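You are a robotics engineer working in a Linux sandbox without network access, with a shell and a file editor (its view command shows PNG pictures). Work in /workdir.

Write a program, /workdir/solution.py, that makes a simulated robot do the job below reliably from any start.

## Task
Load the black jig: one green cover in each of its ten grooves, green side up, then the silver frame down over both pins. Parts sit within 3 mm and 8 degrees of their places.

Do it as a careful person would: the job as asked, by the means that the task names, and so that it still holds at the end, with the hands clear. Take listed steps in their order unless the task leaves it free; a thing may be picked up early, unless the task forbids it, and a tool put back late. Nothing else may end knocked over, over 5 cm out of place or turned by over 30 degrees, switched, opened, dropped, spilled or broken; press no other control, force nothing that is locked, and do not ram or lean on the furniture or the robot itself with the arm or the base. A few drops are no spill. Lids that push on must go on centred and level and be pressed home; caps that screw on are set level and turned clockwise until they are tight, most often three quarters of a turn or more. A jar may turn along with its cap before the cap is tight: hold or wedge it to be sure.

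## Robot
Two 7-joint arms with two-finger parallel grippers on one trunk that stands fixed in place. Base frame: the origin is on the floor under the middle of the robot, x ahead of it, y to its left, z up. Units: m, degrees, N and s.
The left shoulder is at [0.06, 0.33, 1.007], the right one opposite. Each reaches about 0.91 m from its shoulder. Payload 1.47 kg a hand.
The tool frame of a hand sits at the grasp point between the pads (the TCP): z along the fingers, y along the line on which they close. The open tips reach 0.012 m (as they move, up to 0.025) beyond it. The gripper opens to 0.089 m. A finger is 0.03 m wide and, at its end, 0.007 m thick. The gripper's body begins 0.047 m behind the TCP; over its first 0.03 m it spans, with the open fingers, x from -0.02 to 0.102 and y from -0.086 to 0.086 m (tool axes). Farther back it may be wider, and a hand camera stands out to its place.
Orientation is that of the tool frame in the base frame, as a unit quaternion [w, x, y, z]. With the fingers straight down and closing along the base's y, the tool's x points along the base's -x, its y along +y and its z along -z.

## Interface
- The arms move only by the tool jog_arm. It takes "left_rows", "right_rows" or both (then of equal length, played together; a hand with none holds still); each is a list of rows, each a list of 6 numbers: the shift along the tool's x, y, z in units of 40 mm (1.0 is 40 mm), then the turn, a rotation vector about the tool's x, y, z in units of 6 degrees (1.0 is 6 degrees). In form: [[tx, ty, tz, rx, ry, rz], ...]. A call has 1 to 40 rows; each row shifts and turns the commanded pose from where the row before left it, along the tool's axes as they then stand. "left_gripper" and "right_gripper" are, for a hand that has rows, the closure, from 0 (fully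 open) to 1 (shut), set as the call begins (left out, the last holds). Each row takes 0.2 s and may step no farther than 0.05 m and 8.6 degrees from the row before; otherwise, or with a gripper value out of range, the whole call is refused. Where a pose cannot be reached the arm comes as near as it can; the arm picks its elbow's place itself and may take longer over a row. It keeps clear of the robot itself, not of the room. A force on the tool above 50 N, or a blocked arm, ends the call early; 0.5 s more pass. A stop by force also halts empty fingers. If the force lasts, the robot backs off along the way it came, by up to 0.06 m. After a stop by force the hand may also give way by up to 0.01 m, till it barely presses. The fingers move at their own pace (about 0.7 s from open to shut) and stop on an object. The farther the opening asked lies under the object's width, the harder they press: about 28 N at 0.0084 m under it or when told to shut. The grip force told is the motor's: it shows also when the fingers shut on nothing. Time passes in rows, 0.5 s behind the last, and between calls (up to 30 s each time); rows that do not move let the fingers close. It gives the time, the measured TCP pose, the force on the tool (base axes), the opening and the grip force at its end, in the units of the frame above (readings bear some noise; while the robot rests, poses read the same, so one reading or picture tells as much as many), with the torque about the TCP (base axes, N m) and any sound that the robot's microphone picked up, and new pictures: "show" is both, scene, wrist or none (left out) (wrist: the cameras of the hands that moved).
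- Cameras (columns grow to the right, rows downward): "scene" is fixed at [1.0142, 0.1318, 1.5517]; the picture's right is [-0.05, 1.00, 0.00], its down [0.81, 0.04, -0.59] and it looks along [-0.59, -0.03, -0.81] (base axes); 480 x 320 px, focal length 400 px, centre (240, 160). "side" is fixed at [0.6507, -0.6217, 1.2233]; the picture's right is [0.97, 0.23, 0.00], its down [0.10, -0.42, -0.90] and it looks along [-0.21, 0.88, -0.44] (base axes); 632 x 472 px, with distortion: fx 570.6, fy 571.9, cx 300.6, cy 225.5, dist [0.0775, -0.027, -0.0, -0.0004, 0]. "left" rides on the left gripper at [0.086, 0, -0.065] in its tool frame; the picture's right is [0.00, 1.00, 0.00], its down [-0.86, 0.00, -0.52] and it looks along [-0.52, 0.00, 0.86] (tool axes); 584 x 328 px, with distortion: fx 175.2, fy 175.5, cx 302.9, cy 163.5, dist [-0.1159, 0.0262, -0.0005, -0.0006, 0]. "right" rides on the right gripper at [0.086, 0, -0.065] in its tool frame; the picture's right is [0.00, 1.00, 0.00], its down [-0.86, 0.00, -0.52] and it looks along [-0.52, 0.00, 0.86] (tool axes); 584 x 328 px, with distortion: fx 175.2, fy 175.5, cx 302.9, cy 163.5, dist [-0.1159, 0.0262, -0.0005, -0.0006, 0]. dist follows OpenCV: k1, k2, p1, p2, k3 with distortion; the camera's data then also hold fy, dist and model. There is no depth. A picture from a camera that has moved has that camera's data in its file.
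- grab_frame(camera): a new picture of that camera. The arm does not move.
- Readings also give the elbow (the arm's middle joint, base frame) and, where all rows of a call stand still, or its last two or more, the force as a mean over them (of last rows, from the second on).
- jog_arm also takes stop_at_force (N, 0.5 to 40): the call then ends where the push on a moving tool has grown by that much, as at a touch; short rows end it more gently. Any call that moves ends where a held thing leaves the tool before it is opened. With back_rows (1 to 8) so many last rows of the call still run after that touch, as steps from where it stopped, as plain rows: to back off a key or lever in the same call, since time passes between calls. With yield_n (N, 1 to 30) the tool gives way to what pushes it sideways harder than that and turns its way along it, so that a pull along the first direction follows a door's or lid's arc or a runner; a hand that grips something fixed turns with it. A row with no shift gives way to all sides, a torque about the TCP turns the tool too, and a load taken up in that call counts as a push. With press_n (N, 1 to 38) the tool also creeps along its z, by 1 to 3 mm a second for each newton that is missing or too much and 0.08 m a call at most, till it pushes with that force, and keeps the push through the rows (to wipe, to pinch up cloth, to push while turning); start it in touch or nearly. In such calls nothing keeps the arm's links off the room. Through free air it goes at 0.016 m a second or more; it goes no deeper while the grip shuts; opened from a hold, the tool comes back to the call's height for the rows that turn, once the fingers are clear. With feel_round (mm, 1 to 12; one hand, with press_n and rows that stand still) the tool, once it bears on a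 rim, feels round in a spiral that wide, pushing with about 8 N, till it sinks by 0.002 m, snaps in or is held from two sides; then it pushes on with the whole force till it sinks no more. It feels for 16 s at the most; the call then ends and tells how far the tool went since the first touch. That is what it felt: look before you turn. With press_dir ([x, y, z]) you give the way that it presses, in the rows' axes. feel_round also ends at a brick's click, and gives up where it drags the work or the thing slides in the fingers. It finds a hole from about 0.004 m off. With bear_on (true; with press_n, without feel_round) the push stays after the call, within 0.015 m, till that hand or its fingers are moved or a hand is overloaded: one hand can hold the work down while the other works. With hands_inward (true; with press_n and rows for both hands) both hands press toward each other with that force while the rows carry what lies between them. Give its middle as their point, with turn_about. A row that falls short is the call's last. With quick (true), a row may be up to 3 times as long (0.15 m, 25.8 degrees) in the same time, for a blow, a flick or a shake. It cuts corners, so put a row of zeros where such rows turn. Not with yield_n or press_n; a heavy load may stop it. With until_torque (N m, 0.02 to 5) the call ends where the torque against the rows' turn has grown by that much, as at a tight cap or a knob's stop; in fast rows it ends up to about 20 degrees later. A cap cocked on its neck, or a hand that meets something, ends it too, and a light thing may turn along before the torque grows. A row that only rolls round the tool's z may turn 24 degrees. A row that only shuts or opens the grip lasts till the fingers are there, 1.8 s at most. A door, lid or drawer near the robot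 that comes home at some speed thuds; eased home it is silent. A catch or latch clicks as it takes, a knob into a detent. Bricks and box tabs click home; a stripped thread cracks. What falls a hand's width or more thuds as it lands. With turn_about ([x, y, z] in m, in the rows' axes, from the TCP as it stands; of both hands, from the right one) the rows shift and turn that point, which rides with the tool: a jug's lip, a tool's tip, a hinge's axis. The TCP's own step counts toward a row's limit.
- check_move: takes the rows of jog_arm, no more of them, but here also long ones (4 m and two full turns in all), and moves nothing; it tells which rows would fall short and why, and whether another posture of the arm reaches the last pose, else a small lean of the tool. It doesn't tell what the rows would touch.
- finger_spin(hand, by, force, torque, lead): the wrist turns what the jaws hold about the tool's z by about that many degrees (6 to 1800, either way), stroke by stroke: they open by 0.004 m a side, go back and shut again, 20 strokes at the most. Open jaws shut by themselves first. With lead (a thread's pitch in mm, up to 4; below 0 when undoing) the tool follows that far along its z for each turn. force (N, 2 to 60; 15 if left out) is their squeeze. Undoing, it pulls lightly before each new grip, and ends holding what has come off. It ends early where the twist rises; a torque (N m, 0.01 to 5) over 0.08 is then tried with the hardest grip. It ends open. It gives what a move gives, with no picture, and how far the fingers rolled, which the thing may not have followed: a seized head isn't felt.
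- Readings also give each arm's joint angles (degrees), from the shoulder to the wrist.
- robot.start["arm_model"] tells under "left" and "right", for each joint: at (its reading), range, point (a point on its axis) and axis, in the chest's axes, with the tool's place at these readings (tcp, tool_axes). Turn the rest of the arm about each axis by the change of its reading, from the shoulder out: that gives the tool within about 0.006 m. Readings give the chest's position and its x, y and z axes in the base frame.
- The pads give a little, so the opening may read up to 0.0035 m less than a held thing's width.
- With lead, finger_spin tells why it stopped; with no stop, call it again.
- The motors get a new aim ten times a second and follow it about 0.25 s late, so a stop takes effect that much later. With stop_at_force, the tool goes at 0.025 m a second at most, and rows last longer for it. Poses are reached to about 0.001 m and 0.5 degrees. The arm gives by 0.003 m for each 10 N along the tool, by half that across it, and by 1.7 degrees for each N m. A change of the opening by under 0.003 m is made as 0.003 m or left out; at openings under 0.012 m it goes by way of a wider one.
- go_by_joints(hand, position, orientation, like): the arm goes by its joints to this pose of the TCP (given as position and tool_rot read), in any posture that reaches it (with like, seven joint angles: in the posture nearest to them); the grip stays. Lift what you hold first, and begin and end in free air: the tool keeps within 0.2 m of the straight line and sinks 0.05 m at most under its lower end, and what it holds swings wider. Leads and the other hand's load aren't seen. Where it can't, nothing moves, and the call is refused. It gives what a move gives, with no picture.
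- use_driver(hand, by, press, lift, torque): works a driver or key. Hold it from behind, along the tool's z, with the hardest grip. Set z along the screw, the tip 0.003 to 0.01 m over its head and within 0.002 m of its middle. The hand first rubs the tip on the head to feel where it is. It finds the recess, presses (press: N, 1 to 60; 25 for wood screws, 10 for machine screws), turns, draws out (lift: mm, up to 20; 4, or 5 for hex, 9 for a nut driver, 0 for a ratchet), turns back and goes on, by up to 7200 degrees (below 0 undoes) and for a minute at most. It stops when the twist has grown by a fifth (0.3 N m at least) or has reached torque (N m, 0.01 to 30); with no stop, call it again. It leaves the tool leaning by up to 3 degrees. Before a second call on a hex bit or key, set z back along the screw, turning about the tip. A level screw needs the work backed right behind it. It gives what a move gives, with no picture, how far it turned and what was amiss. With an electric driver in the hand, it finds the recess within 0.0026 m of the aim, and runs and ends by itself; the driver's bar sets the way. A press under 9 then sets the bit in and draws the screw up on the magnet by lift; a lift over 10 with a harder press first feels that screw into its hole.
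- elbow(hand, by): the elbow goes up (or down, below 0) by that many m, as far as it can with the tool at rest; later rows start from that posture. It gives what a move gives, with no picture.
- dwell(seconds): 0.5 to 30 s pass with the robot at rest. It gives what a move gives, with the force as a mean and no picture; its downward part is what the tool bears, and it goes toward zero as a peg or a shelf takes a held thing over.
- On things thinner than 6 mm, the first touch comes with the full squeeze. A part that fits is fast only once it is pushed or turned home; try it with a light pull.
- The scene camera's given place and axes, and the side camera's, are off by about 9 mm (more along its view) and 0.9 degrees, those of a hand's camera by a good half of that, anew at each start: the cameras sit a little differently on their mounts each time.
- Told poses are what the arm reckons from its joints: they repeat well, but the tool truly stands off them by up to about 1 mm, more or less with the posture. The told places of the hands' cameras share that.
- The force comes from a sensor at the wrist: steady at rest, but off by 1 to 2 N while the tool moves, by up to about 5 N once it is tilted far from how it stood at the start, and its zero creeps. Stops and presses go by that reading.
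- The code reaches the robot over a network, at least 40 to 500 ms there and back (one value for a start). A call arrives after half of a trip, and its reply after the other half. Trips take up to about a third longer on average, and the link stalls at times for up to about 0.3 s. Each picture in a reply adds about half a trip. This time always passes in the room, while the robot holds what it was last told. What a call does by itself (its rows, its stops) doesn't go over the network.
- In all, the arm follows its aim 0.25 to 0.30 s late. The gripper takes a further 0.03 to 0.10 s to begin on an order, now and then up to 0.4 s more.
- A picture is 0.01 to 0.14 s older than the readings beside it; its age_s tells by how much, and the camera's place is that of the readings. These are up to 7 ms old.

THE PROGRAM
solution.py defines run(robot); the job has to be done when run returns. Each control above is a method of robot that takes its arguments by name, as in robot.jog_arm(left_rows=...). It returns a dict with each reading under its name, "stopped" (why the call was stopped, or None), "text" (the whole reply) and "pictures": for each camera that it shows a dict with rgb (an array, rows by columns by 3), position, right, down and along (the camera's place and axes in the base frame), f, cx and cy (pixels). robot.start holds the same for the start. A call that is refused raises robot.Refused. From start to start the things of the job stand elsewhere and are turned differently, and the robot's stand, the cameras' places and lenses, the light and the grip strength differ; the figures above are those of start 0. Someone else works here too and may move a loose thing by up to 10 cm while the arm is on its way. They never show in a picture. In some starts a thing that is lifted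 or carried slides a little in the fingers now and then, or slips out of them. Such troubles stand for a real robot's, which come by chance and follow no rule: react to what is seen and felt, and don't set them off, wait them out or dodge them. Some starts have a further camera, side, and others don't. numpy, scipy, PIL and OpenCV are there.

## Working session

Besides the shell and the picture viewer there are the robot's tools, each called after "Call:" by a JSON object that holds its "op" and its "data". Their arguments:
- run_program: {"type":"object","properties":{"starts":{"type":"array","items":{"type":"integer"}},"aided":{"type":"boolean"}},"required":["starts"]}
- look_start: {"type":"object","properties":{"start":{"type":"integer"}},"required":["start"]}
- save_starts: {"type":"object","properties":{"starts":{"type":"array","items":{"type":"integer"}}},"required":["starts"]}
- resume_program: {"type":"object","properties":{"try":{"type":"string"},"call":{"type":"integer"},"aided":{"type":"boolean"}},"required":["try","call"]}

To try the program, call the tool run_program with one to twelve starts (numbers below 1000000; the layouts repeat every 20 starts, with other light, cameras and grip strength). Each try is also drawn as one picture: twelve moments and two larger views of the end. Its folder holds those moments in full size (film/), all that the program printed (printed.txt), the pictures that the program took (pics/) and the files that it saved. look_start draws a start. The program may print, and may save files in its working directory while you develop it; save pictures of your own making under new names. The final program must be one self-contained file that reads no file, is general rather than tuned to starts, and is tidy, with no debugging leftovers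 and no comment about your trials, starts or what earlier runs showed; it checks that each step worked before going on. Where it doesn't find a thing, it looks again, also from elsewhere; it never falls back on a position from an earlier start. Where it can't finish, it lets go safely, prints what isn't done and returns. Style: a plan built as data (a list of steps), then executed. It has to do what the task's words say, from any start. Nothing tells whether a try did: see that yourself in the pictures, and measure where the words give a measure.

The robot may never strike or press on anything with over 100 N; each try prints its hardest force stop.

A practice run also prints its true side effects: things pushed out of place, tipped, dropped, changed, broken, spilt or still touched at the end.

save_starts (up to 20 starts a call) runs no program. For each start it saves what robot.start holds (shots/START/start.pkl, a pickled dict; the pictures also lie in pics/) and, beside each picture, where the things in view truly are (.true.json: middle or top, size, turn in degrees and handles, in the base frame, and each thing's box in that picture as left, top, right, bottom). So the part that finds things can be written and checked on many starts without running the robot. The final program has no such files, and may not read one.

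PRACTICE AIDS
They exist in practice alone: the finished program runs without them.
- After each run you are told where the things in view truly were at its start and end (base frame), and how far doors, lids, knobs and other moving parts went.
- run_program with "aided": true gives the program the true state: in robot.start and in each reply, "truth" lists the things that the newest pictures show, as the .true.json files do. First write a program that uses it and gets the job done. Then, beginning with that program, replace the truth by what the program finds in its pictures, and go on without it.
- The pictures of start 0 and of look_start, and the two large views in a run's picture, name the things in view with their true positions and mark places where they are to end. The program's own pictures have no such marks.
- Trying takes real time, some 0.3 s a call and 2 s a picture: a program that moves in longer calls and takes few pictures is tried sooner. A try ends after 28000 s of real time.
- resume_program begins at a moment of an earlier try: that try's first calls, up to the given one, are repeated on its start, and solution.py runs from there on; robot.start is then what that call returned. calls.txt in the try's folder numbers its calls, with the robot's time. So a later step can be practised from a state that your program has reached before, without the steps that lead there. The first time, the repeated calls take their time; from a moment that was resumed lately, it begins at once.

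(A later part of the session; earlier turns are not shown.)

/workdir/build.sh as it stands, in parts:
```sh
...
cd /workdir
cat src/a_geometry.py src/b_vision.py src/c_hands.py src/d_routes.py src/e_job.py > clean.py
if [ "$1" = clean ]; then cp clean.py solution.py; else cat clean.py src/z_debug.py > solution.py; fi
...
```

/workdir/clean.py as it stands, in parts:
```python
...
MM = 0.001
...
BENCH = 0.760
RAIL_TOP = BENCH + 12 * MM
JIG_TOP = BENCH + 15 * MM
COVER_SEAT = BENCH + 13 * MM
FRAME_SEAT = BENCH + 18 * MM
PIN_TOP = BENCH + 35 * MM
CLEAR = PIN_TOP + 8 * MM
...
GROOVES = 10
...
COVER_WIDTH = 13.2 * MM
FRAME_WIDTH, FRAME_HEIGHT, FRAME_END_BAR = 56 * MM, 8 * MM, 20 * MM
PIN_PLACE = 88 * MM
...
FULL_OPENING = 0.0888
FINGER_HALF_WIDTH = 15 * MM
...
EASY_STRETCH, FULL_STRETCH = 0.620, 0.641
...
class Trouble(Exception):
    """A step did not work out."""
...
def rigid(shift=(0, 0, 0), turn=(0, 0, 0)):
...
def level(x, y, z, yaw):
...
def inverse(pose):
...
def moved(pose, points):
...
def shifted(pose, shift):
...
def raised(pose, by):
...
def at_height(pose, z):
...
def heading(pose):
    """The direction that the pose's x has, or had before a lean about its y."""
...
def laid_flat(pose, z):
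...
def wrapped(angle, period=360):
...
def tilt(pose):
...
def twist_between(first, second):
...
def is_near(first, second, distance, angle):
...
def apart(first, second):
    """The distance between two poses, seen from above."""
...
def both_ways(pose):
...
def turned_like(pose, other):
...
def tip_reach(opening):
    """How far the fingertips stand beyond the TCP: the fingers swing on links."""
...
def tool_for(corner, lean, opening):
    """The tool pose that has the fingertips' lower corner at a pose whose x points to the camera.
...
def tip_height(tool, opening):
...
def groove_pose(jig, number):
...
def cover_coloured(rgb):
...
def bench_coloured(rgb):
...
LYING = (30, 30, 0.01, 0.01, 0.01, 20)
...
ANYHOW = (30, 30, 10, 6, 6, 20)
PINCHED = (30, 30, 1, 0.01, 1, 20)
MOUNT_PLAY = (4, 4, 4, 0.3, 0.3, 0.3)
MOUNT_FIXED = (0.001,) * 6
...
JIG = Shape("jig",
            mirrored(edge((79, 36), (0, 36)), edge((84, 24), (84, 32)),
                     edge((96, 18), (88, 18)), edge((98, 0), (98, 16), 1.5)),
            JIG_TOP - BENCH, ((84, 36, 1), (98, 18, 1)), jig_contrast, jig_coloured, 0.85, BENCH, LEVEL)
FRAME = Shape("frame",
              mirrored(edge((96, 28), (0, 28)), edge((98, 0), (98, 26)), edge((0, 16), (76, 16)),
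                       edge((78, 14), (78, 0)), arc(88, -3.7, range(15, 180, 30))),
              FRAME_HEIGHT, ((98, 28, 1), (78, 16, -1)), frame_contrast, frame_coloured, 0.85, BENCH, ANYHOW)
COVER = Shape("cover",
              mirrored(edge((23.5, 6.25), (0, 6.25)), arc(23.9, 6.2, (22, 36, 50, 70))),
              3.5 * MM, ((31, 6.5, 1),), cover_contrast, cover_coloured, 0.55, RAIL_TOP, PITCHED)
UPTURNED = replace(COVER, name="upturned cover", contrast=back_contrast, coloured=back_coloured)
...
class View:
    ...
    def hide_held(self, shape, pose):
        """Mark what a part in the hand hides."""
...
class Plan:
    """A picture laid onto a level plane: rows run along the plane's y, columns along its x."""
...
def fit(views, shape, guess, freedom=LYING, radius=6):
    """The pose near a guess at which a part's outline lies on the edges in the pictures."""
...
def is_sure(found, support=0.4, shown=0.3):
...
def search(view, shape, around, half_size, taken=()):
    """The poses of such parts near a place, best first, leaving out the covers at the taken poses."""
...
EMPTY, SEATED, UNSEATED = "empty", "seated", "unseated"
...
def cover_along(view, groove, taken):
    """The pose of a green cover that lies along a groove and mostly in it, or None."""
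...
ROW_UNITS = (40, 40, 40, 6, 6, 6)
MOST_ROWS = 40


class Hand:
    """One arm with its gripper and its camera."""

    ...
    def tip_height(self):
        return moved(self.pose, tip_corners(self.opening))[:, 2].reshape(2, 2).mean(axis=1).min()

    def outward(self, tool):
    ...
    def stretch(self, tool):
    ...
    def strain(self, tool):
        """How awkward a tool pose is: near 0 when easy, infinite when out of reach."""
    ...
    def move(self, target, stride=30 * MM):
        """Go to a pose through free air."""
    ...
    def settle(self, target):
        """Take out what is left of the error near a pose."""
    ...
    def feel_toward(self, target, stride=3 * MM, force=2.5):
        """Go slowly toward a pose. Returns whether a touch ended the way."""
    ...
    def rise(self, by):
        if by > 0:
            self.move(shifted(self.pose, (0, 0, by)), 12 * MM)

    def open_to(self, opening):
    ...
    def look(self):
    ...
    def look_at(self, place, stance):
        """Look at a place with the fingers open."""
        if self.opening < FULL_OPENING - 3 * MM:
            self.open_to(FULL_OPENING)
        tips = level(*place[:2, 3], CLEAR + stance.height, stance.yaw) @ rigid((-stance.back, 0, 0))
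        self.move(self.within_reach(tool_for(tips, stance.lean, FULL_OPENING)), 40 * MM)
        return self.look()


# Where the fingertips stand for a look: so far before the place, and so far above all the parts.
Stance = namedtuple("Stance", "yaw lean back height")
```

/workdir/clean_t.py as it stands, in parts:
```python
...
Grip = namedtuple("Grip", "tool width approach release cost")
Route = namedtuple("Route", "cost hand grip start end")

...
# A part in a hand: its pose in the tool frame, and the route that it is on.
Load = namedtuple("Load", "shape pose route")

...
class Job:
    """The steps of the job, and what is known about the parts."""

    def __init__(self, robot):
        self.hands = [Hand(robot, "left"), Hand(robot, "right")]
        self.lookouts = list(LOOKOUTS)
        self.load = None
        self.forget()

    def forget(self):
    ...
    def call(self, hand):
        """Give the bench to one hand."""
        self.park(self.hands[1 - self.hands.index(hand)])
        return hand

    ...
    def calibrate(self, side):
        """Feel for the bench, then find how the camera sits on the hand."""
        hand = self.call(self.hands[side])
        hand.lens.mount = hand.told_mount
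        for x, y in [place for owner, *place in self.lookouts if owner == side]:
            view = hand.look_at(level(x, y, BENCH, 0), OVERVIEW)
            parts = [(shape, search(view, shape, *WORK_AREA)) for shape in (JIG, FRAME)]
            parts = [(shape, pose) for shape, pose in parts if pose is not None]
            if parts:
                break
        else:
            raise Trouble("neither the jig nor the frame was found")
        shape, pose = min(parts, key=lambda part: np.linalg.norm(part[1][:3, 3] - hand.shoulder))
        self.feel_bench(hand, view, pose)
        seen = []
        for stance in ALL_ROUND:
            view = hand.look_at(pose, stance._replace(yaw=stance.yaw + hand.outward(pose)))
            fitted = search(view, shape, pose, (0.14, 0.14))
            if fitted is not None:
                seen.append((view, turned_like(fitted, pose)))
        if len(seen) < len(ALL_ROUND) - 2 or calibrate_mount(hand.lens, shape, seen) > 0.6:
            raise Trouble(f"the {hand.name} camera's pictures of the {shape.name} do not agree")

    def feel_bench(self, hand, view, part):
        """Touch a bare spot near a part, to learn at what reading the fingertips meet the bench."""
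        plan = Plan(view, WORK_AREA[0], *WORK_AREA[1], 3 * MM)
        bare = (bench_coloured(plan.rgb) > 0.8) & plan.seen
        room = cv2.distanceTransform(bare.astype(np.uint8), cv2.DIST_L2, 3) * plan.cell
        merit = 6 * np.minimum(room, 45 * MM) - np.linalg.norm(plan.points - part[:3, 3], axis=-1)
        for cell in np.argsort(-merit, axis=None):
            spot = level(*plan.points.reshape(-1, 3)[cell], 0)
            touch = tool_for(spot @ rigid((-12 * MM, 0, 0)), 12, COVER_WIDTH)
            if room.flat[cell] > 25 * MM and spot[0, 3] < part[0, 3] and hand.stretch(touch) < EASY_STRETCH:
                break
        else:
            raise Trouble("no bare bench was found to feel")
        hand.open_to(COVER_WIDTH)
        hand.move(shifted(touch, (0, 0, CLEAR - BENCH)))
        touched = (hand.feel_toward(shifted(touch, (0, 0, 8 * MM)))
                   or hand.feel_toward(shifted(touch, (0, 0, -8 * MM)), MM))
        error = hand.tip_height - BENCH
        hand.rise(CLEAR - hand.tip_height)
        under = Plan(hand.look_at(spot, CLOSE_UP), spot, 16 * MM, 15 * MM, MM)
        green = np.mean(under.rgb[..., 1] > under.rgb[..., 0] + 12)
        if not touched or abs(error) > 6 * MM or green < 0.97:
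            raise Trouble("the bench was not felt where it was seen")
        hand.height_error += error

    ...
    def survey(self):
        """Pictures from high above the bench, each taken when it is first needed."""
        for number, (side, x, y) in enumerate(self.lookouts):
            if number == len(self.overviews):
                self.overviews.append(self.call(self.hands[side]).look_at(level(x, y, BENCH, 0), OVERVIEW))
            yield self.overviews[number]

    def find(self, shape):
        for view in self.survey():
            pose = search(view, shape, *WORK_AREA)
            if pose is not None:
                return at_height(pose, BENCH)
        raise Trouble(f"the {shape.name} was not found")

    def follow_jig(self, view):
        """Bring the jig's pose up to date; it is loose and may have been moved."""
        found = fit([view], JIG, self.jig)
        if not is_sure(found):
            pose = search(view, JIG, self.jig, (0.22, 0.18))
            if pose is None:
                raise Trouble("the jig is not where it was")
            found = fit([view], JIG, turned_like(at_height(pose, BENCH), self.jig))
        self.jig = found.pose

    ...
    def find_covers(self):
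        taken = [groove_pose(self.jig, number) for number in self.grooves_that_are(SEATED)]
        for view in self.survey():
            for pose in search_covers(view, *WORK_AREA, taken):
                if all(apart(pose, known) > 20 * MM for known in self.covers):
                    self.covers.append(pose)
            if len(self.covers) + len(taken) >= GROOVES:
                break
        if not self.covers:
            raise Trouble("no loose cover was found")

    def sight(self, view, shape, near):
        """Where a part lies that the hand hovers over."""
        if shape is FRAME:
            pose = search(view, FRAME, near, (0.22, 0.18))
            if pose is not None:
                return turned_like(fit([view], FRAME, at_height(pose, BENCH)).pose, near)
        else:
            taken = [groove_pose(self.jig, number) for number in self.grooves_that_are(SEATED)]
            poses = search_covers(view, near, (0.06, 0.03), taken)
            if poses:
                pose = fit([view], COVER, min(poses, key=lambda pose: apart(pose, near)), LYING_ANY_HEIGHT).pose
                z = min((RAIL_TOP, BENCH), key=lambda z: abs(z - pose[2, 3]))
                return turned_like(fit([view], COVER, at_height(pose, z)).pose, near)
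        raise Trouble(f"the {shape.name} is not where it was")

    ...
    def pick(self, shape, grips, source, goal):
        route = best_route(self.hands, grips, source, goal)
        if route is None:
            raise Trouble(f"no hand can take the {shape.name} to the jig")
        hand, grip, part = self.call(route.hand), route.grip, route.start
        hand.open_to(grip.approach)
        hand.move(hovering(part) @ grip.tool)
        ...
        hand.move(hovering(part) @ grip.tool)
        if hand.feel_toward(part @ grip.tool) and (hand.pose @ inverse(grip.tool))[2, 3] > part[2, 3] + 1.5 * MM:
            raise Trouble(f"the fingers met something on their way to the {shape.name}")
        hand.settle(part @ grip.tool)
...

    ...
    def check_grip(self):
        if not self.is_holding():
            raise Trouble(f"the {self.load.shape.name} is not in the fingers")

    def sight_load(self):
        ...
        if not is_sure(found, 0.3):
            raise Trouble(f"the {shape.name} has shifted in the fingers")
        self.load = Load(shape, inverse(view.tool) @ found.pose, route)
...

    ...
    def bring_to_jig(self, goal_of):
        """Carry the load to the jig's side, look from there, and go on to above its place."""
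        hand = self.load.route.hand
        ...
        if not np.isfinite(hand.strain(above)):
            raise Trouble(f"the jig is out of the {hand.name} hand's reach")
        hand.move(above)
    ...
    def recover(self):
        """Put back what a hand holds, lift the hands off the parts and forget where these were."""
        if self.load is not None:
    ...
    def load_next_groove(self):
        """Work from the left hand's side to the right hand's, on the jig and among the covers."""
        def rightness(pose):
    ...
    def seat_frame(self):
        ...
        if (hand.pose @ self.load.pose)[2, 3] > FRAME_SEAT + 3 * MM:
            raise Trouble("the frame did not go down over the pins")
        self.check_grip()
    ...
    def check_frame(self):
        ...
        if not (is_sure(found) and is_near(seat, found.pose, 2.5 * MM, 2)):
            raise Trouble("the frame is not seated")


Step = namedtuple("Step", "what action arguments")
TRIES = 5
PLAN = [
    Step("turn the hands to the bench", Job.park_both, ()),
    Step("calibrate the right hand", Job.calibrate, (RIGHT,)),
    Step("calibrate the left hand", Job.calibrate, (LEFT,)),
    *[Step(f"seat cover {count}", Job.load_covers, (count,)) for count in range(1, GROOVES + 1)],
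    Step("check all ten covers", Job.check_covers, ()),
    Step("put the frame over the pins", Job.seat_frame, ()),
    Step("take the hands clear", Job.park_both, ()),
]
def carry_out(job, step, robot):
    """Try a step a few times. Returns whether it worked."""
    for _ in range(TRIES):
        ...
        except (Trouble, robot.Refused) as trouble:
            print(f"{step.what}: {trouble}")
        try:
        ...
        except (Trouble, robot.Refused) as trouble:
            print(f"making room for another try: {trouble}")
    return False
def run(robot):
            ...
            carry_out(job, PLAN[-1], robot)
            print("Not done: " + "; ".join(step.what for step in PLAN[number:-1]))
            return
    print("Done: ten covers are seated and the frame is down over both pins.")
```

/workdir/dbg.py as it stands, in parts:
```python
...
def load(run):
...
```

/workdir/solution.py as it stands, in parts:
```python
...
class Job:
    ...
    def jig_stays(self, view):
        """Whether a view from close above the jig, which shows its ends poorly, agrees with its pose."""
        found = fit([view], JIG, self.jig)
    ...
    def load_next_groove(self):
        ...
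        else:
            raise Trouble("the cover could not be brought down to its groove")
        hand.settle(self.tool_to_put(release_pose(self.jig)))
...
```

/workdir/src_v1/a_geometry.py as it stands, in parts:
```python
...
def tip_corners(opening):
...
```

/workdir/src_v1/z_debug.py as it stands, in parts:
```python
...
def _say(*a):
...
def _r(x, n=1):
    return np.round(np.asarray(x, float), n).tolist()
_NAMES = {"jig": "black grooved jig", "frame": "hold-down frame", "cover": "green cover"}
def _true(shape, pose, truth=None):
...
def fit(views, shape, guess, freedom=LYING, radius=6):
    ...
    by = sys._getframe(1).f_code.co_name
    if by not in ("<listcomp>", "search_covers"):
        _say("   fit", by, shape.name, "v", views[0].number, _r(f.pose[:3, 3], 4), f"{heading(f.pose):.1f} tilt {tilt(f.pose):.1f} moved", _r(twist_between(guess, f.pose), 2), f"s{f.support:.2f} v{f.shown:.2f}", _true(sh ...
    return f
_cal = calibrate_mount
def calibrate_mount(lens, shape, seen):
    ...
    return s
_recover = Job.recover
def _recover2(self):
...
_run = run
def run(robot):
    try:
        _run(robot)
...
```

View /workdir/m.png

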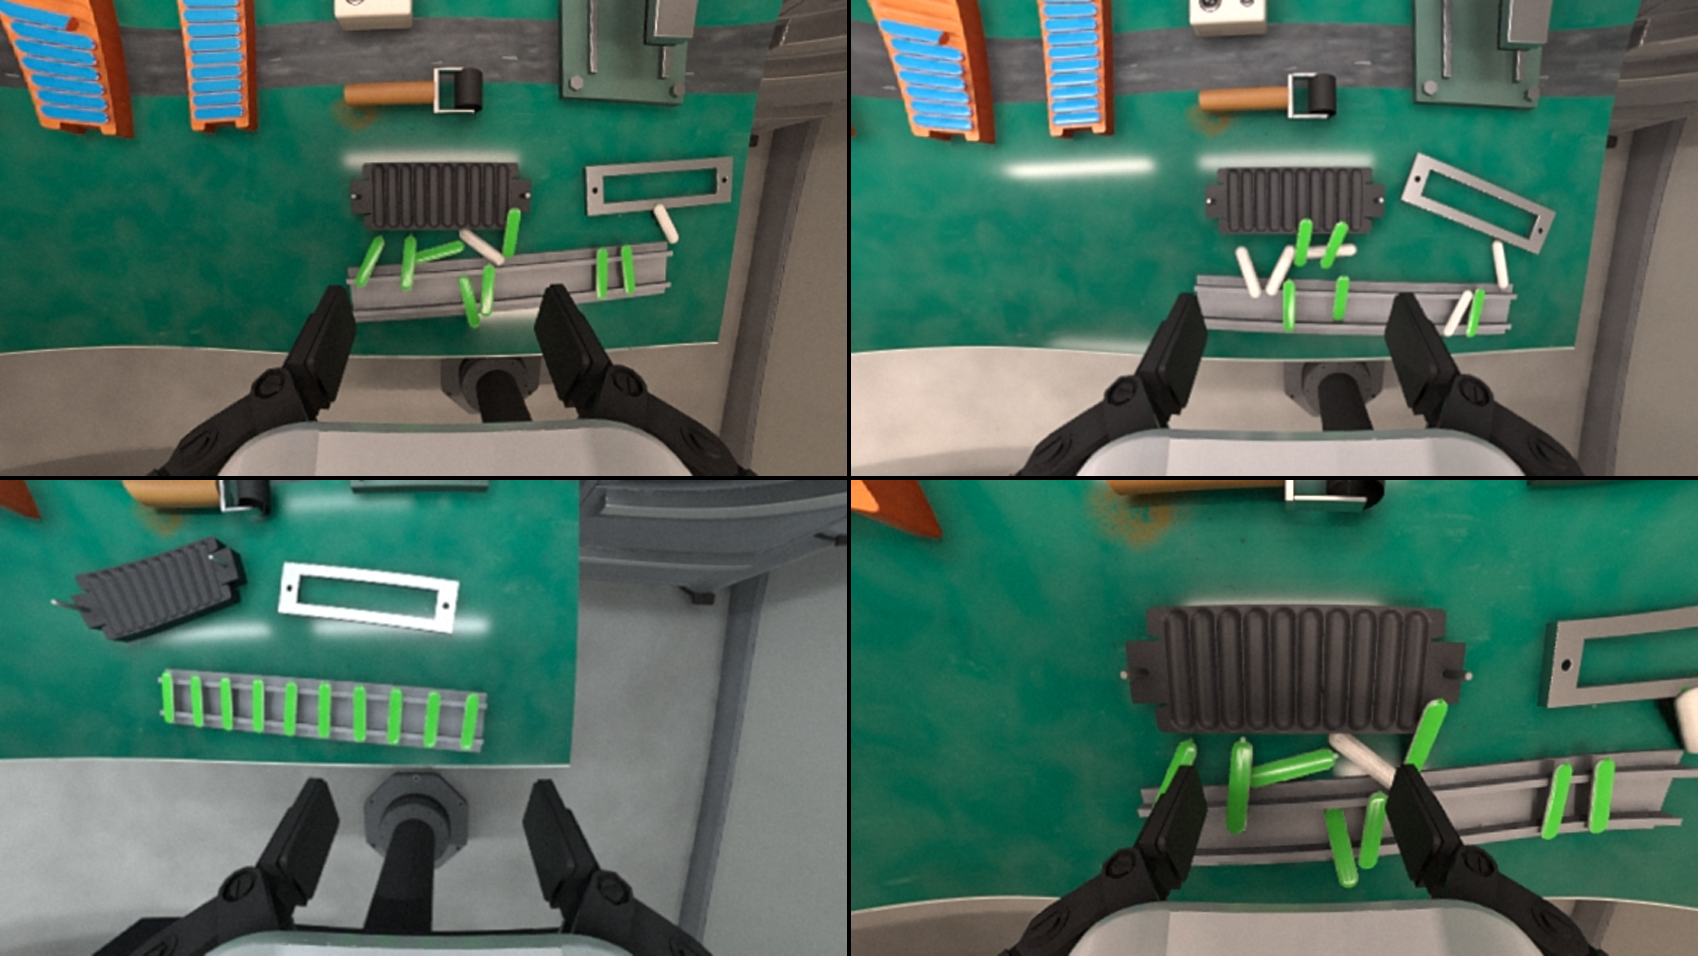

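```bash
cd /workdir && python - <<'E'
import re
p='src/c_hands.py'; s=open(p).read()
s=s.replace('''        return moved(self.pose, tip_corners(self.opening))[:, 2].reshape(2, 2).mean(axis=1).min()
''','''        return tip_height(self.pose, self.opening)
''')
s=s.replace('''            self.move(shifted(self.pose, (0, 0, by)), 12 * MM)
''','''            self.move(raised(self.pose, by), 12 * MM)

    def rise_clear(self, margin=0.0):
        self.rise(CLEAR + margin - self.tip_height)
''')
s=s.replace('''        tips = level(*place[:2, 3], CLEAR + stance.height, stance.yaw) @ rigid((-stance.back, 0, 0))
''','''        height = max(CLEAR, place[2, 3] + 35 * MM) + stance.height
        tips = level(*place[:2, 3], height, stance.yaw) @ rigid((-stance.back, 0, 0))
''')
s=s.replace('''# Where the fingertips stand for a look: so far before the place, and so far above all the parts.
Stance = namedtuple("Stance", "yaw lean back height")

''','')
s=s.rstrip()+'\n'
s=s.replace('''MOST_ROWS = 40
''','''MOST_ROWS = 40

# Where the fingertips stand for a look: so far before the place, and so far above all the parts.
Stance = namedtuple("Stance", "yaw lean back height")
''')
open(p,'w').write('\n'+s)
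p='src/a_geometry.py'; s=open(p).read()
s=s.replace('''COVER_SEAT = BENCH + 13 * MM
FRAME_SEAT = BENCH + 18 * MM
''','''COVER_SEAT = BENCH + 13 * MM
FRAME_SEAT = BENCH + 18 * MM  # the top of the seated covers
''')
open(p,'w').write(s)
E
cat > src/d_routes.py <<'E'


# ---------------------------------------------------------------- grips and routes

# tool: the tool's pose in the part's frame; width: what the fingers close on; approach, squeeze and
# release: the openings asked before, while and after holding; cost: how little the grip is liked.
Grip = namedtuple("Grip", "tool width approach squeeze release cost")
Route = namedtuple("Route", "cost hand grip start end")


def cover_grip(cover, ahead, depth, lean, cost=0.0):
    """The fingertips' corner goes so far ahead of a cover's middle, and so far under its underside."""
    corner = rigid((ahead, 0, max(-depth, BENCH + 0.2 * MM - cover[2, 3])))
    return Grip(tool_for(corner, lean, COVER_WIDTH), COVER_WIDTH, 24 * MM, 8.9 * MM, 17.8 * MM, cost)


def cover_grips(cover, attempt):
    """Grips across a cover; each new attempt takes it at another place."""
    ahead = (-6 * MM, 10 * MM, -18 * MM)[attempt % 3]
    return [cover_grip(cover, ahead, 1.5 * MM, lean, 0.4 * rank) for rank, lean in enumerate(COVER_LEANS)]


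def end_cover_grips(cover, attempt):
    """Grips for the two grooves beside the pins, where the fingers must keep off the middle."""
    return [cover_grip(cover, max(10, 4.5 + 17 * np.tan(np.radians(lean))) * MM + attempt % 3 * 3 * MM,
                       0, lean, 0.4 * rank) for rank, lean in enumerate(COVER_LEANS)]


def frame_grips(_, attempt):
    """Grips across the frame and, for a longer reach, on one of its end bars."""
    grips, aside = [], (0, 25 * MM, -25 * MM)[attempt % 3]
    for rank, lean in enumerate((0, 10, 20)):
        corner = rigid((aside - FINGER_HALF_WIDTH * (1 - lean / 30), 0, 1.5 * MM))
        grips.append(Grip(tool_for(corner, lean, FRAME_WIDTH), FRAME_WIDTH, 72 * MM, 0, 66 * MM, 0.3 * rank))
    for (rank, lean), end in itertools.product(enumerate((20, 28, 36)), (1, -1)):
        corner = level(end * PIN_PLACE, 0, 1.5 * MM, 90) @ rigid((-7 * MM, 0, 0))
        tool = tool_for(corner, lean, FRAME_END_BAR)
        grips.append(Grip(tool, FRAME_END_BAR, 30 * MM, 0, 27 * MM, 2.5 + 0.4 * rank))
    return grips


def best_route(hands, grips, source, goals):
    """The easiest way for one hand to take a part from a pose to one of some others."""
    ends = [end for goal in goals for end in both_ways(goal)]
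    routes = [Route(grip.cost + hand.strain(start @ grip.tool) + hand.strain(end @ grip.tool),
                    hand, grip, start, end)
              for hand, grip, start, end in itertools.product(hands, grips, both_ways(source), ends)]
    best = min(routes, key=lambda route: route.cost)
    if not np.isfinite(best.cost):
        raise Trouble("a part or its place is out of reach")
    return best


def hovering(shape, part):
    """A part's pose when it is lifted clear of all the others."""
    return at_height(part, max(CLEAR, part[2, 3] + 15 * MM) + shape.half_length * np.sin(np.radians(tilt(part))))
E
sed -i 's/^Route = namedtuple("Route", "cost hand grip start end")/&\nCOVER_LEANS = (12, 18, 24, 30, 36)/' src/d_routes.py
cat > src/e_job.py <<'E'


# ---------------------------------------------------------------- the job

LEFT, RIGHT = 0, 1
WORK_AREA = level(0.64, 0.05, BENCH, 0), (0.30, 0.52)
PARKING = [tool_for(level(0.35, y, 1.0, 0), 0, FULL_OPENING) for y in (0.5, -0.5)]
LOOKOUTS = [(LEFT, 0.60, 0.14), (RIGHT, 0.60, -0.10), (LEFT, 0.52, 0.28), (LEFT, 0.66, 0.02),
            (RIGHT, 0.50, -0.02), (RIGHT, 0.66, -0.24), (LEFT, 0.68, 0.34)]
OVERVIEW = Stance(0, 24, 0.07, 0.13)
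CLOSE_UP = Stance(0, 18, 0.065, 0.005)
THREE_SIDES = [Stance(-65, 14, 0.01, 0.005), Stance(5, 20, 0.035, 0.005), Stance(65, 14, 0.01, 0.005)]
ALL_ROUND = [Stance(0, 26, 0.08, 0.07), Stance(-35, 8, 0.06, 0.03), *THREE_SIDES, Stance(35, 8, 0.06, 0.03)]
ASIDE = 70 * MM

# A part in a hand: its pose in the tool frame, and the route that it is on.
Load = namedtuple("Load", "shape pose route")


def bare_spots(view, near, room):
    """Places with so much bare bench around them, roomy and near ones first."""
    plan = Plan(view, WORK_AREA[0], *WORK_AREA[1], 3 * MM)
    bare = (bench_coloured(plan.rgb) > 0.8) & plan.seen
    free = cv2.distanceTransform(bare.astype(np.uint8), cv2.DIST_L2, 3) * plan.cell
    merit = 6 * np.minimum(free, room + 20 * MM) - np.linalg.norm(plan.points - near[:3, 3], axis=-1)
    usable = (free > room) & (plan.points[..., 0] < near[0, 3])
    return (level(*point, 0) for point in plan.points[usable][np.argsort(-merit[usable])])


class Job:
    """The steps of the job, and what is known about the parts."""

    def __init__(self, robot):
        self.hands = [Hand(robot, "left"), Hand(robot, "right")]
        self.lookouts = list(LOOKOUTS)
        self.attempts = []
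        self.load = self.frame_home = None
        self.forget()

    def forget(self):
        self.jig, self.grooves, self.covers, self.overviews = None, {}, [], []

    def attempts_at(self, place):
        return sum(apart(place, earlier) < 7 * MM for earlier in self.attempts)

    # -------- the hands' turns

    def park(self, hand):
        parking = PARKING[self.hands.index(hand)]
        if not is_near(hand.pose, parking, 10 * MM, 5):
            hand.rise_clear(20 * MM)
            hand.move(parking, 40 * MM)

    def park_both(self):
        for hand in self.hands:
            self.park(hand)

    def call(self, hand):
        """Give the bench to one hand."""
        self.park(self.hands[1 - self.hands.index(hand)])
        return hand

    def call_nearest(self, place):
        return self.call(min(self.hands, key=lambda hand: np.linalg.norm(place[:3, 3] - hand.shoulder)))

    # -------- getting to know the hands

    def calibrate(self, side):
        """Feel for the bench, then find how the camera sits on the hand."""
        hand = self.call(self.hands[side])
        hand.lens.mount = hand.told_mount
        for x, y in [place for owner, *place in self.lookouts if owner == side]:
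            view = hand.look_at(level(x, y, BENCH, 0), OVERVIEW)
            parts = [(shape, pose) for shape in (JIG, FRAME) for pose in search(view, shape, *WORK_AREA)[:1]]
            if parts:
                break
        else:
            raise Trouble("neither the jig nor the frame was found")
        shape, pose = min(parts, key=lambda part: np.linalg.norm(part[1][:3, 3] - hand.shoulder))
        self.feel_bench(hand, view, pose)
        seen = self.circle(hand, shape, laid_flat(pose, BENCH), ALL_ROUND)
        if triangulate(shape, seen, laid_flat(seen[0][1], BENCH), LYING, MOUNT_PLAY)[1] > 0.6:
            raise Trouble(f"the {hand.name} camera's pictures of the {shape.name} do not agree")

    def feel_bench(self, hand, view, part):
        """Touch a bare spot near a part, to learn at what reading the fingertips meet the bench."""
        for spot in bare_spots(view, part, 25 * MM):
            touch = tool_for(spot @ rigid((-12 * MM, 0, 0)), 12, COVER_WIDTH)
            if hand.stretch(touch) < EASY_STRETCH:
                break
        else:
            raise Trouble("no bare bench was found to feel")
        hand.open_to(COVER_WIDTH)
        hand.move(raised(touch, CLEAR - BENCH))
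        touched = hand.feel_toward(raised(touch, 8 * MM)) or hand.feel_toward(raised(touch, -8 * MM), MM)
        error = hand.tip_height - BENCH
        hand.rise_clear()
        under = Plan(hand.look_at(spot, CLOSE_UP), spot, 16 * MM, 15 * MM, MM)
        green = np.mean(under.rgb[..., 1] > under.rgb[..., 0] + 12)
        if not touched or abs(error) > 6 * MM or green < 0.97:
            raise Trouble("the bench was not felt where it was seen")
        hand.height_error += error

    # -------- finding the parts

    def survey(self):
        """Pictures from high above the bench, each taken when it is first needed."""
        for number, (side, x, y) in enumerate(self.lookouts):
            if number == len(self.overviews):
                self.overviews.append(self.call(self.hands[side]).look_at(level(x, y, BENCH, 0), OVERVIEW))
            yield self.overviews[number]

    def find(self, shape):
        for view in self.survey():
            for pose in search(view, shape, *WORK_AREA):
                return pose
        raise Trouble(f"the {shape.name} was not found")

    def spot(self, view, shape, near):
        """The pose that one view gives for the part nearest to a place, or None."""
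        window = 2 * shape.half_length, shape.half_length + shape.half_width
        poses = search(view, shape, near, window, self.seated_covers() if shape is COVER else ())
        return turned_like(min(poses, key=lambda pose: apart(pose, near)), near) if poses else None

    def circle(self, hand, shape, near, stances):
        """Views of a part from several sides, each with the pose that it gives."""
        views = [hand.look_at(near, stance._replace(yaw=stance.yaw + hand.outward(near))) for stance in stances]
        seen = [(view, pose) for view in views if (pose := self.spot(view, shape, near)) is not None]
        if len(seen) < 0.6 * len(stances):
            raise Trouble(f"the {shape.name} is not where it was")
        return seen

    def examine(self, shape, near):
        """The pose of a part that may lie at any height and slope."""
        seen = self.circle(self.call_nearest(near), shape, near, THREE_SIDES)
        pose, misfit = triangulate(shape, seen, seen[-1][1], shape.freedom)
        if misfit > 0.9:
            raise Trouble(f"the pictures of the {shape.name} do not agree")
        return pose

    def sight(self, hand, shape, near):
        """The pose of a part that the hand hovers over."""
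        view = hand.look()
        pose = self.spot(view, shape, near)
        if pose is None:
            raise Trouble(f"the {shape.name} is not where it was")
        for z in (shape.usual_z, BENCH):
            if abs(pose[2, 3] - z) < 4.5 * MM and tilt(pose) < 4:
                return fit([view], shape, laid_flat(pose, z)).pose
        return None

    def follow_jig(self, view):
        """Bring the jig's pose up to date; it is loose and may have been moved."""
        found = fit([view], JIG, self.jig)
        if not is_sure(found):
            pose = self.spot(view, JIG, self.jig)
            if pose is None:
                raise Trouble("the jig is not where it was")
            found = fit([view], JIG, laid_flat(pose, BENCH))
        self.jig = found.pose

    def jig_stays(self, view):
        """Whether a view from close above the jig, which shows its ends poorly, agrees with its pose."""
        found = fit([view], JIG, self.jig)
        along, across, _, _, _, turn = abs(twist_between(self.jig, found.pose))
        return is_sure(found, 0.3) and along < 6 and across < 2 and turn < 1.5

    def look_across(self, part):
        """A close view of the jig or the frame, along the grooves."""
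        hand = self.call_nearest(part)
        yaw = hand.outward(part) + wrapped(heading(part) + 90 - hand.outward(part), 180)
        return hand.look_at(laid_flat(part, BENCH), CLOSE_UP._replace(yaw=yaw))

    def inspect_grooves(self):
        if self.jig is None:
            self.jig = laid_flat(self.find(JIG), BENCH)
        for _ in range(3):
            before, view = self.jig, self.look_across(self.jig)
            self.follow_jig(view)
            if is_near(before, self.jig, 25 * MM, 15):
                break
        self.grooves = {number: groove_state(view, groove_pose(self.jig, number)) for number in range(GROOVES)}
        return view

    def grooves_that_are(self, wanted):
        return [number for number, state in self.grooves.items() if state == wanted]

    def seated_covers(self):
        return [groove_pose(self.jig, number) for number in self.grooves_that_are(SEATED)]

    def find_covers(self):
        for view in self.survey():
            for pose in search(view, COVER, *WORK_AREA, self.seated_covers()):
                if all(apart(pose, known) > 20 * MM for known in self.covers):
                    self.covers.append(fit([view], COVER, laid_flat(pose, RAIL_TOP)).pose)
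            if len(self.covers) + len(self.seated_covers()) >= GROOVES:
                break

    # -------- taking and carrying

    def pick(self, shape, grips_for, source, goals):
        """Take a part in the way that suits one of the goals best."""
        attempt, examined = self.attempts_at(source), False
        self.attempts.append(source)
        for _ in range(4):
            route = best_route(self.hands, grips_for(source, attempt), source, goals)
            hand, grip, part = self.call(route.hand), route.grip, route.start
            hand.open_to(grip.approach)
            hand.move(hovering(shape, part) @ grip.tool)
            if examined:
                break
            source = self.sight(hand, shape, part)
            if source is None:
                source, examined = self.examine(shape, part), True
            elif is_near(part, source, 8 * MM, 8):
                part = source
                hand.move(hovering(shape, part) @ grip.tool)
                break
        else:
            raise Trouble(f"the {shape.name} does not stay in its place")
        self.grasp(shape, route._replace(start=part))
        return hand

    def grasp(self, shape, route):
        _, hand, grip, part, _ = route
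        target = part @ grip.tool
        if hand.feel_toward(target):
            closing = tip_reach(grip.width) - tip_reach(grip.approach)
            target = at_height(target, hand.pose[2, 3] + closing + 0.5 * MM)
            if tip_height(inverse(part) @ target, grip.width) > min(shape.height, 5 * MM):
                raise Trouble(f"the fingers met something on their way to the {shape.name}")
        hand.settle(target)
        hand.open_to(grip.squeeze)
        self.load, self.overviews = Load(shape, inverse(target) @ part, route), []
        self.check_grip()
        hand.rise(hovering(shape, part)[2, 3] - part[2, 3])
        self.check_grip()

    def is_holding(self):
        route = self.load.route
        return abs(route.hand.opening - route.grip.width) < 2 * MM

    def check_grip(self):
        if not self.is_holding():
            raise Trouble(f"the {self.load.shape.name} is not in the fingers")

    def sight_load(self):
        """Measure how the part sits in the hand. Returns the view, with the part masked."""
        shape, pose, route = self.load
        view = route.hand.look()
        self.check_grip()
        found = fit([view], shape, view.tool @ pose, ANYHOW if shape is FRAME else PINCHED, 7)
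        if not is_sure(found, 0.3):
            raise Trouble(f"the {shape.name} has shifted in the fingers")
        self.load = Load(shape, inverse(view.tool) @ found.pose, route)
        view.hide_held(shape, found.pose)
        return view

    def tool_to_put(self, part):
        return turned_like(part, self.load.route.end) @ inverse(self.load.pose)

    def bring_to_jig(self, goal_of):
        """Carry the load to the jig's side, look from there, and go on to above its place."""
        shape, hand = self.load.shape, self.load.route.hand
        for _ in range(3):
            before, above = self.jig, self.tool_to_put(hovering(shape, goal_of(self.jig)))
            hand.move(min((shifted(above, side * self.jig[:3, 1]) for side in (ASIDE, -ASIDE)),
                          key=lambda tool: apart(tool @ hand.lens.mount, self.jig) + hand.strain(tool)))
            self.follow_jig(self.sight_load())
            if is_near(before, self.jig, 15 * MM, 10):
                break
        above = self.tool_to_put(hovering(shape, goal_of(self.jig)))
        if not np.isfinite(hand.strain(above)):
            raise Trouble(f"the jig is out of the {hand.name} hand's reach")
        hand.move(above)

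    def let_go(self):
        route, self.load = self.load.route, None
        route.hand.open_to(route.grip.release)
        route.hand.rise(max(CLEAR + 2 * MM - route.hand.tip_height, 10 * MM))

    def put_down(self, place):
        """Set the load down by feel: at a place or, if the hand can't get there, where it is."""
        shape, pose, route = self.load
        try:
            route.hand.rise_clear()
            route.hand.move(hovering(shape, place) @ inverse(pose))
        finally:
            if self.is_holding():
                route.hand.feel_toward(at_height(route.hand.pose @ pose, BENCH) @ inverse(pose), 2 * MM, 2)
            self.let_go()

    def recover(self):
        """Put back what a hand holds, lift the hands off the parts and forget where these were."""
        self.forget()
        self.lookouts.append(self.lookouts.pop(0))
        if self.load is not None and self.is_holding():
            self.put_down(self.load.route.start)
        self.load = None
        for hand in self.hands:
            hand.rise_clear()

    # -------- the covers

    def load_covers(self, count):
        """See to it that so many covers are seated, and that none lies askew on the jig."""
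        for _ in range(2 * GROOVES):
            if not self.grooves:
                self.inspect_grooves()
            if self.grooves_that_are(UNSEATED):
                self.tidy_jig()
            elif len(self.grooves_that_are(SEATED)) >= count:
                return
            elif self.covers:
                self.load_next_groove()
            else:
                self.find_covers()
                if not self.covers:
                    self.right_upturned_cover()
        raise Trouble("the covers do not stay in their grooves")

    def load_next_groove(self):
        """Work from the left hand's side to the right hand's, on the jig and among the covers."""
        def groove(jig):
            return groove_pose(jig, number)

        def tool_to_drop():
            tool = self.tool_to_put(groove(self.jig))
            return raised(tool, FRAME_SEAT + 1.4 * MM - tip_height(tool, COVER_WIDTH))

        number = max(self.grooves_that_are(EMPTY),
                     key=lambda k: np.linalg.norm(groove_pose(self.jig, k)[:3, 3] - self.hands[RIGHT].shoulder))
        self.covers.sort(key=lambda pose: (self.attempts_at(pose) // 2, -pose[1, 3]))
        grips_for = end_cover_grips if number in (0, GROOVES - 1) else cover_grips
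        hand = self.pick(COVER, grips_for, self.covers.pop(0), [groove(self.jig)])
        for attempt in range(3):
            before = self.jig
            self.bring_to_jig(groove)
            touched = hand.feel_toward(tool_to_drop())
            view = self.sight_load()
            if not touched and (self.jig_stays(view) or attempt and is_near(before, self.jig, MM, 0.5)):
                break
            hand.rise_clear()
        else:
            raise Trouble("the cover could not be brought down to its groove")
        hand.settle(tool_to_drop())
        self.check_grip()
        self.let_go()
        self.grooves[number] = groove_state(hand.look(), groove(self.jig))
        if self.grooves[number] != SEATED:
            self.forget()

    def tidy_jig(self):
        """Take off a cover that lies across the jig, or press home one that leans in its groove."""
        view, seated = self.inspect_grooves(), self.seated_covers()
        grooves = [groove_pose(self.jig, number) for number in self.grooves_that_are(UNSEATED)]
        if not grooves:
            return
        leaning = [(cover, groove) for groove in grooves if (cover := cover_along(view, groove, seated)) is not None]
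        strays = [(shape, pose) for shape in (COVER, UPTURNED)
                  for pose in search(view, shape, self.jig, (0.15, 0.10), seated)
                  if min(apart(pose, groove) for groove in grooves) < 65 * MM]
        leaning = [pair for pair in leaning if self.attempts_at(pair[1]) % 3 < 2]
        strays = [(shape, pose) for shape, pose in strays
                  if shape is UPTURNED or all(apart(pose, cover) > 6 * MM for cover, _ in leaning)]
        if strays:
            self.set_aside(*min(strays, key=lambda stray: self.attempts_at(stray[1])))
        elif leaning:
            self.press_home(*min(leaning, key=lambda pair: self.attempts_at(pair[1])))
        else:
            raise Trouble("something lies on the grooves")
        self.forget()

    def press_home(self, cover, groove):
        """Press on a cover with the shut fingers and, if it stands high, draw it into its groove."""
        self.attempts.append(groove)
        _, hand, grip, start, end = best_route(self.hands, cover_grips(cover, 0), cover, [groove])
        self.call(hand).open_to(0)
        hand.move(hovering(COVER, start) @ grip.tool)
        hand.feel_toward(raised(start, 12 * MM) @ grip.tool)
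        hand.feel_toward(raised(start, 4 * MM) @ grip.tool, MM, 3)
        if hand.tip_height > FRAME_SEAT + MM:
            drawn = shifted(hand.pose, end[:3, 3] - start[:3, 3])
            hand.feel_toward(drawn, MM, 4)
            hand.feel_toward(at_height(drawn, (raised(end, 4 * MM) @ grip.tool)[2, 3]), MM, 3)
        hand.rise_clear()

    def set_aside(self, shape, cover):
        """Lay a cover on the bare bench. Returns where."""
        spots = [spot for view in itertools.islice(self.survey(), 2)
                 for spot in itertools.islice(bare_spots(view, self.jig, 42 * MM), 1)]
        if not spots:
            raise Trouble("no bare bench was found for a cover")
        self.pick(shape, cover_grips, cover, [spot @ rigid(turn=(0, 0, yaw)) for spot in spots for yaw in (0, 90)])
        place = self.load.route.end
        self.put_down(place)
        return place

    def right_upturned_cover(self):
        raise Trouble("no loose cover was found")

    def check_covers(self):
        self.inspect_grooves()
        self.load_covers(GROOVES)

    # -------- the frame

    def seat_frame(self):
        def seat(jig):
            return at_height(jig, FRAME_SEAT)

        if self.frame_home is None:
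            self.frame_home = laid_flat(self.find(FRAME), BENCH)
        elif self.frame_has_landed():
            return
        if not self.grooves:
            self.check_covers()
        hand = self.pick(FRAME, frame_grips, laid_flat(self.find(FRAME), BENCH), [seat(self.jig)])
        self.bring_to_jig(seat)
        self.sight_load()
        hand.settle(self.tool_to_put(at_height(self.jig, PIN_TOP + 3 * MM)))
        hand.feel_toward(self.tool_to_put(at_height(self.jig, FRAME_SEAT - MM)), MM, 4)
        if (hand.pose @ self.load.pose)[2, 3] > FRAME_SEAT + 3 * MM:
            raise Trouble("the frame did not go down over the pins")
        self.check_grip()
        self.let_go()
        if not self.frame_is_seated(seat(self.jig)):
            raise Trouble("the frame is not seated")

    def frame_has_landed(self):
        """After a mishap: whether the frame is seated after all. If it lies askew, take it off."""
        frame = self.examine(FRAME, self.find(FRAME))
        if frame[2, 3] > BENCH + 3 * MM:
            if self.frame_is_seated(frame):
                return True
            self.pick(FRAME, frame_grips, frame, [self.frame_home])
            self.put_down(self.load.route.end)
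        return False

    def frame_is_seated(self, near):
        """Whether the frame lies flat on the covers, with all ten of them behind its window."""
        view = self.look_across(near)
        found = fit([view], FRAME, near, ANYHOW)
        grooves = [groove_pose(laid_flat(found.pose, BENCH), number) for number in range(GROOVES)]
        patches = [Plan(view, raised(groove, COVER.height), 10 * MM, 4 * MM, MM) for groove in grooves]
        return (is_sure(found) and abs(found.pose[2, 3] - FRAME_SEAT) < 3 * MM and tilt(found.pose) < 1.8
                and all(cover_coloured(patch.rgb).mean() > 0.5 for patch in patches))


Step = namedtuple("Step", "what action arguments")
TRIES = 7

PLAN = [
    Step("turn the hands to the bench", Job.park_both, ()),
    Step("calibrate the right hand", Job.calibrate, (RIGHT,)),
    Step("calibrate the left hand", Job.calibrate, (LEFT,)),
    *[Step(f"seat cover {count}", Job.load_covers, (count,)) for count in range(1, GROOVES + 1)],
    Step("check all ten covers", Job.check_covers, ()),
    Step("put the frame over the pins", Job.seat_frame, ()),
    Step("take the hands clear", Job.park_both, ()),
]


def carry_out(job, step, robot):
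    """Try a step a few times. Returns whether it worked."""
    for _ in range(TRIES):
        try:
            step.action(job, *step.arguments)
            return True
        except (Trouble, robot.Refused) as trouble:
            print(f"{step.what}: {trouble}")
        try:
            job.recover()
        except (Trouble, robot.Refused) as trouble:
            print(f"making room for another try: {trouble}")
    return False


def run(robot):
    job = Job(robot)
    for number, step in enumerate(PLAN):
        if not carry_out(job, step, robot):
            carry_out(job, PLAN[-1], robot)
            print("Not done: " + "; ".join(step.what for step in PLAN[number:-1]))
            return
    print("Done: ten covers are seated and the frame is down over both pins.")
E
python - <<'E'
p='/workdir/src/z_debug.py'; s=open(p).read()
s=s.replace('"cover": "green cover"}','"cover": "green cover", "upturned cover": "green cover"}')
a=s.index('_cal = calibrate_mount'); b=s.index('_recover = Job.recover')
s=s[:a]+'''_tri = triangulate
def triangulate(shape, seen, guess, freedom, mount_play=MOUNT_FIXED):
    lens = seen[0][0].lens; told = lens.mount; pose, m = _tri(shape, seen, guess, freedom, mount_play)
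    _say("TRI", shape.name, len(seen), _r((lens.mount - told)[:3, 3] * 1e3, 2), _r(twist_between(told, lens.mount)[3:], 2), "misfit", round(m, 2), _r(pose[:3, 3], 4), f"{heading(pose):.1f} tilt {tilt(pose):.1f}", _true(shape, pose))
    return pose, m
_gs = groove_state
def groove_state(view, groove):
    s = _gs(view, groove)
    if s == UNSEATED or sys._getframe(1).f_code.co_name == "load_next_groove": _say("   groove", _r(groove[:2, 3], 3), s, _true(COVER, groove))
    return s
def _trace(name):
    old = getattr(Job, name)
    def new(self, *a):
        _say("DO", name, *[getattr(x, "name", None) or (_r(x[:3, 3], 3) if isinstance(x, np.ndarray) else "") for x in a]); return old(self, *a)
    setattr(Job, name, new)
for _n in ("pick", "put_down", "tidy_jig", "press_home", "set_aside", "right_upturned_cover", "frame_has_landed", "examine"): _trace(_n)
'''+s[b:]
s=s.replace('''("<listcomp>", "search_covers")''','''("<listcomp>", "search", "find_covers", "groove_state")''')
s=s.replace('''def run(robot):
    try:''','''def run(robot):
    try:''')
open(p,'w').write(s)
E
sed -i 's/"cover": "green cover"}/"cover": "green cover", "upturned cover": "green cover"}/' dbg.py
./build.sh && python -m pyflakes clean.py 2>&1 | head; python --version
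```

```text
1294 solution.py
python3.13: No module named pyflakes
Python 3.13.15
```

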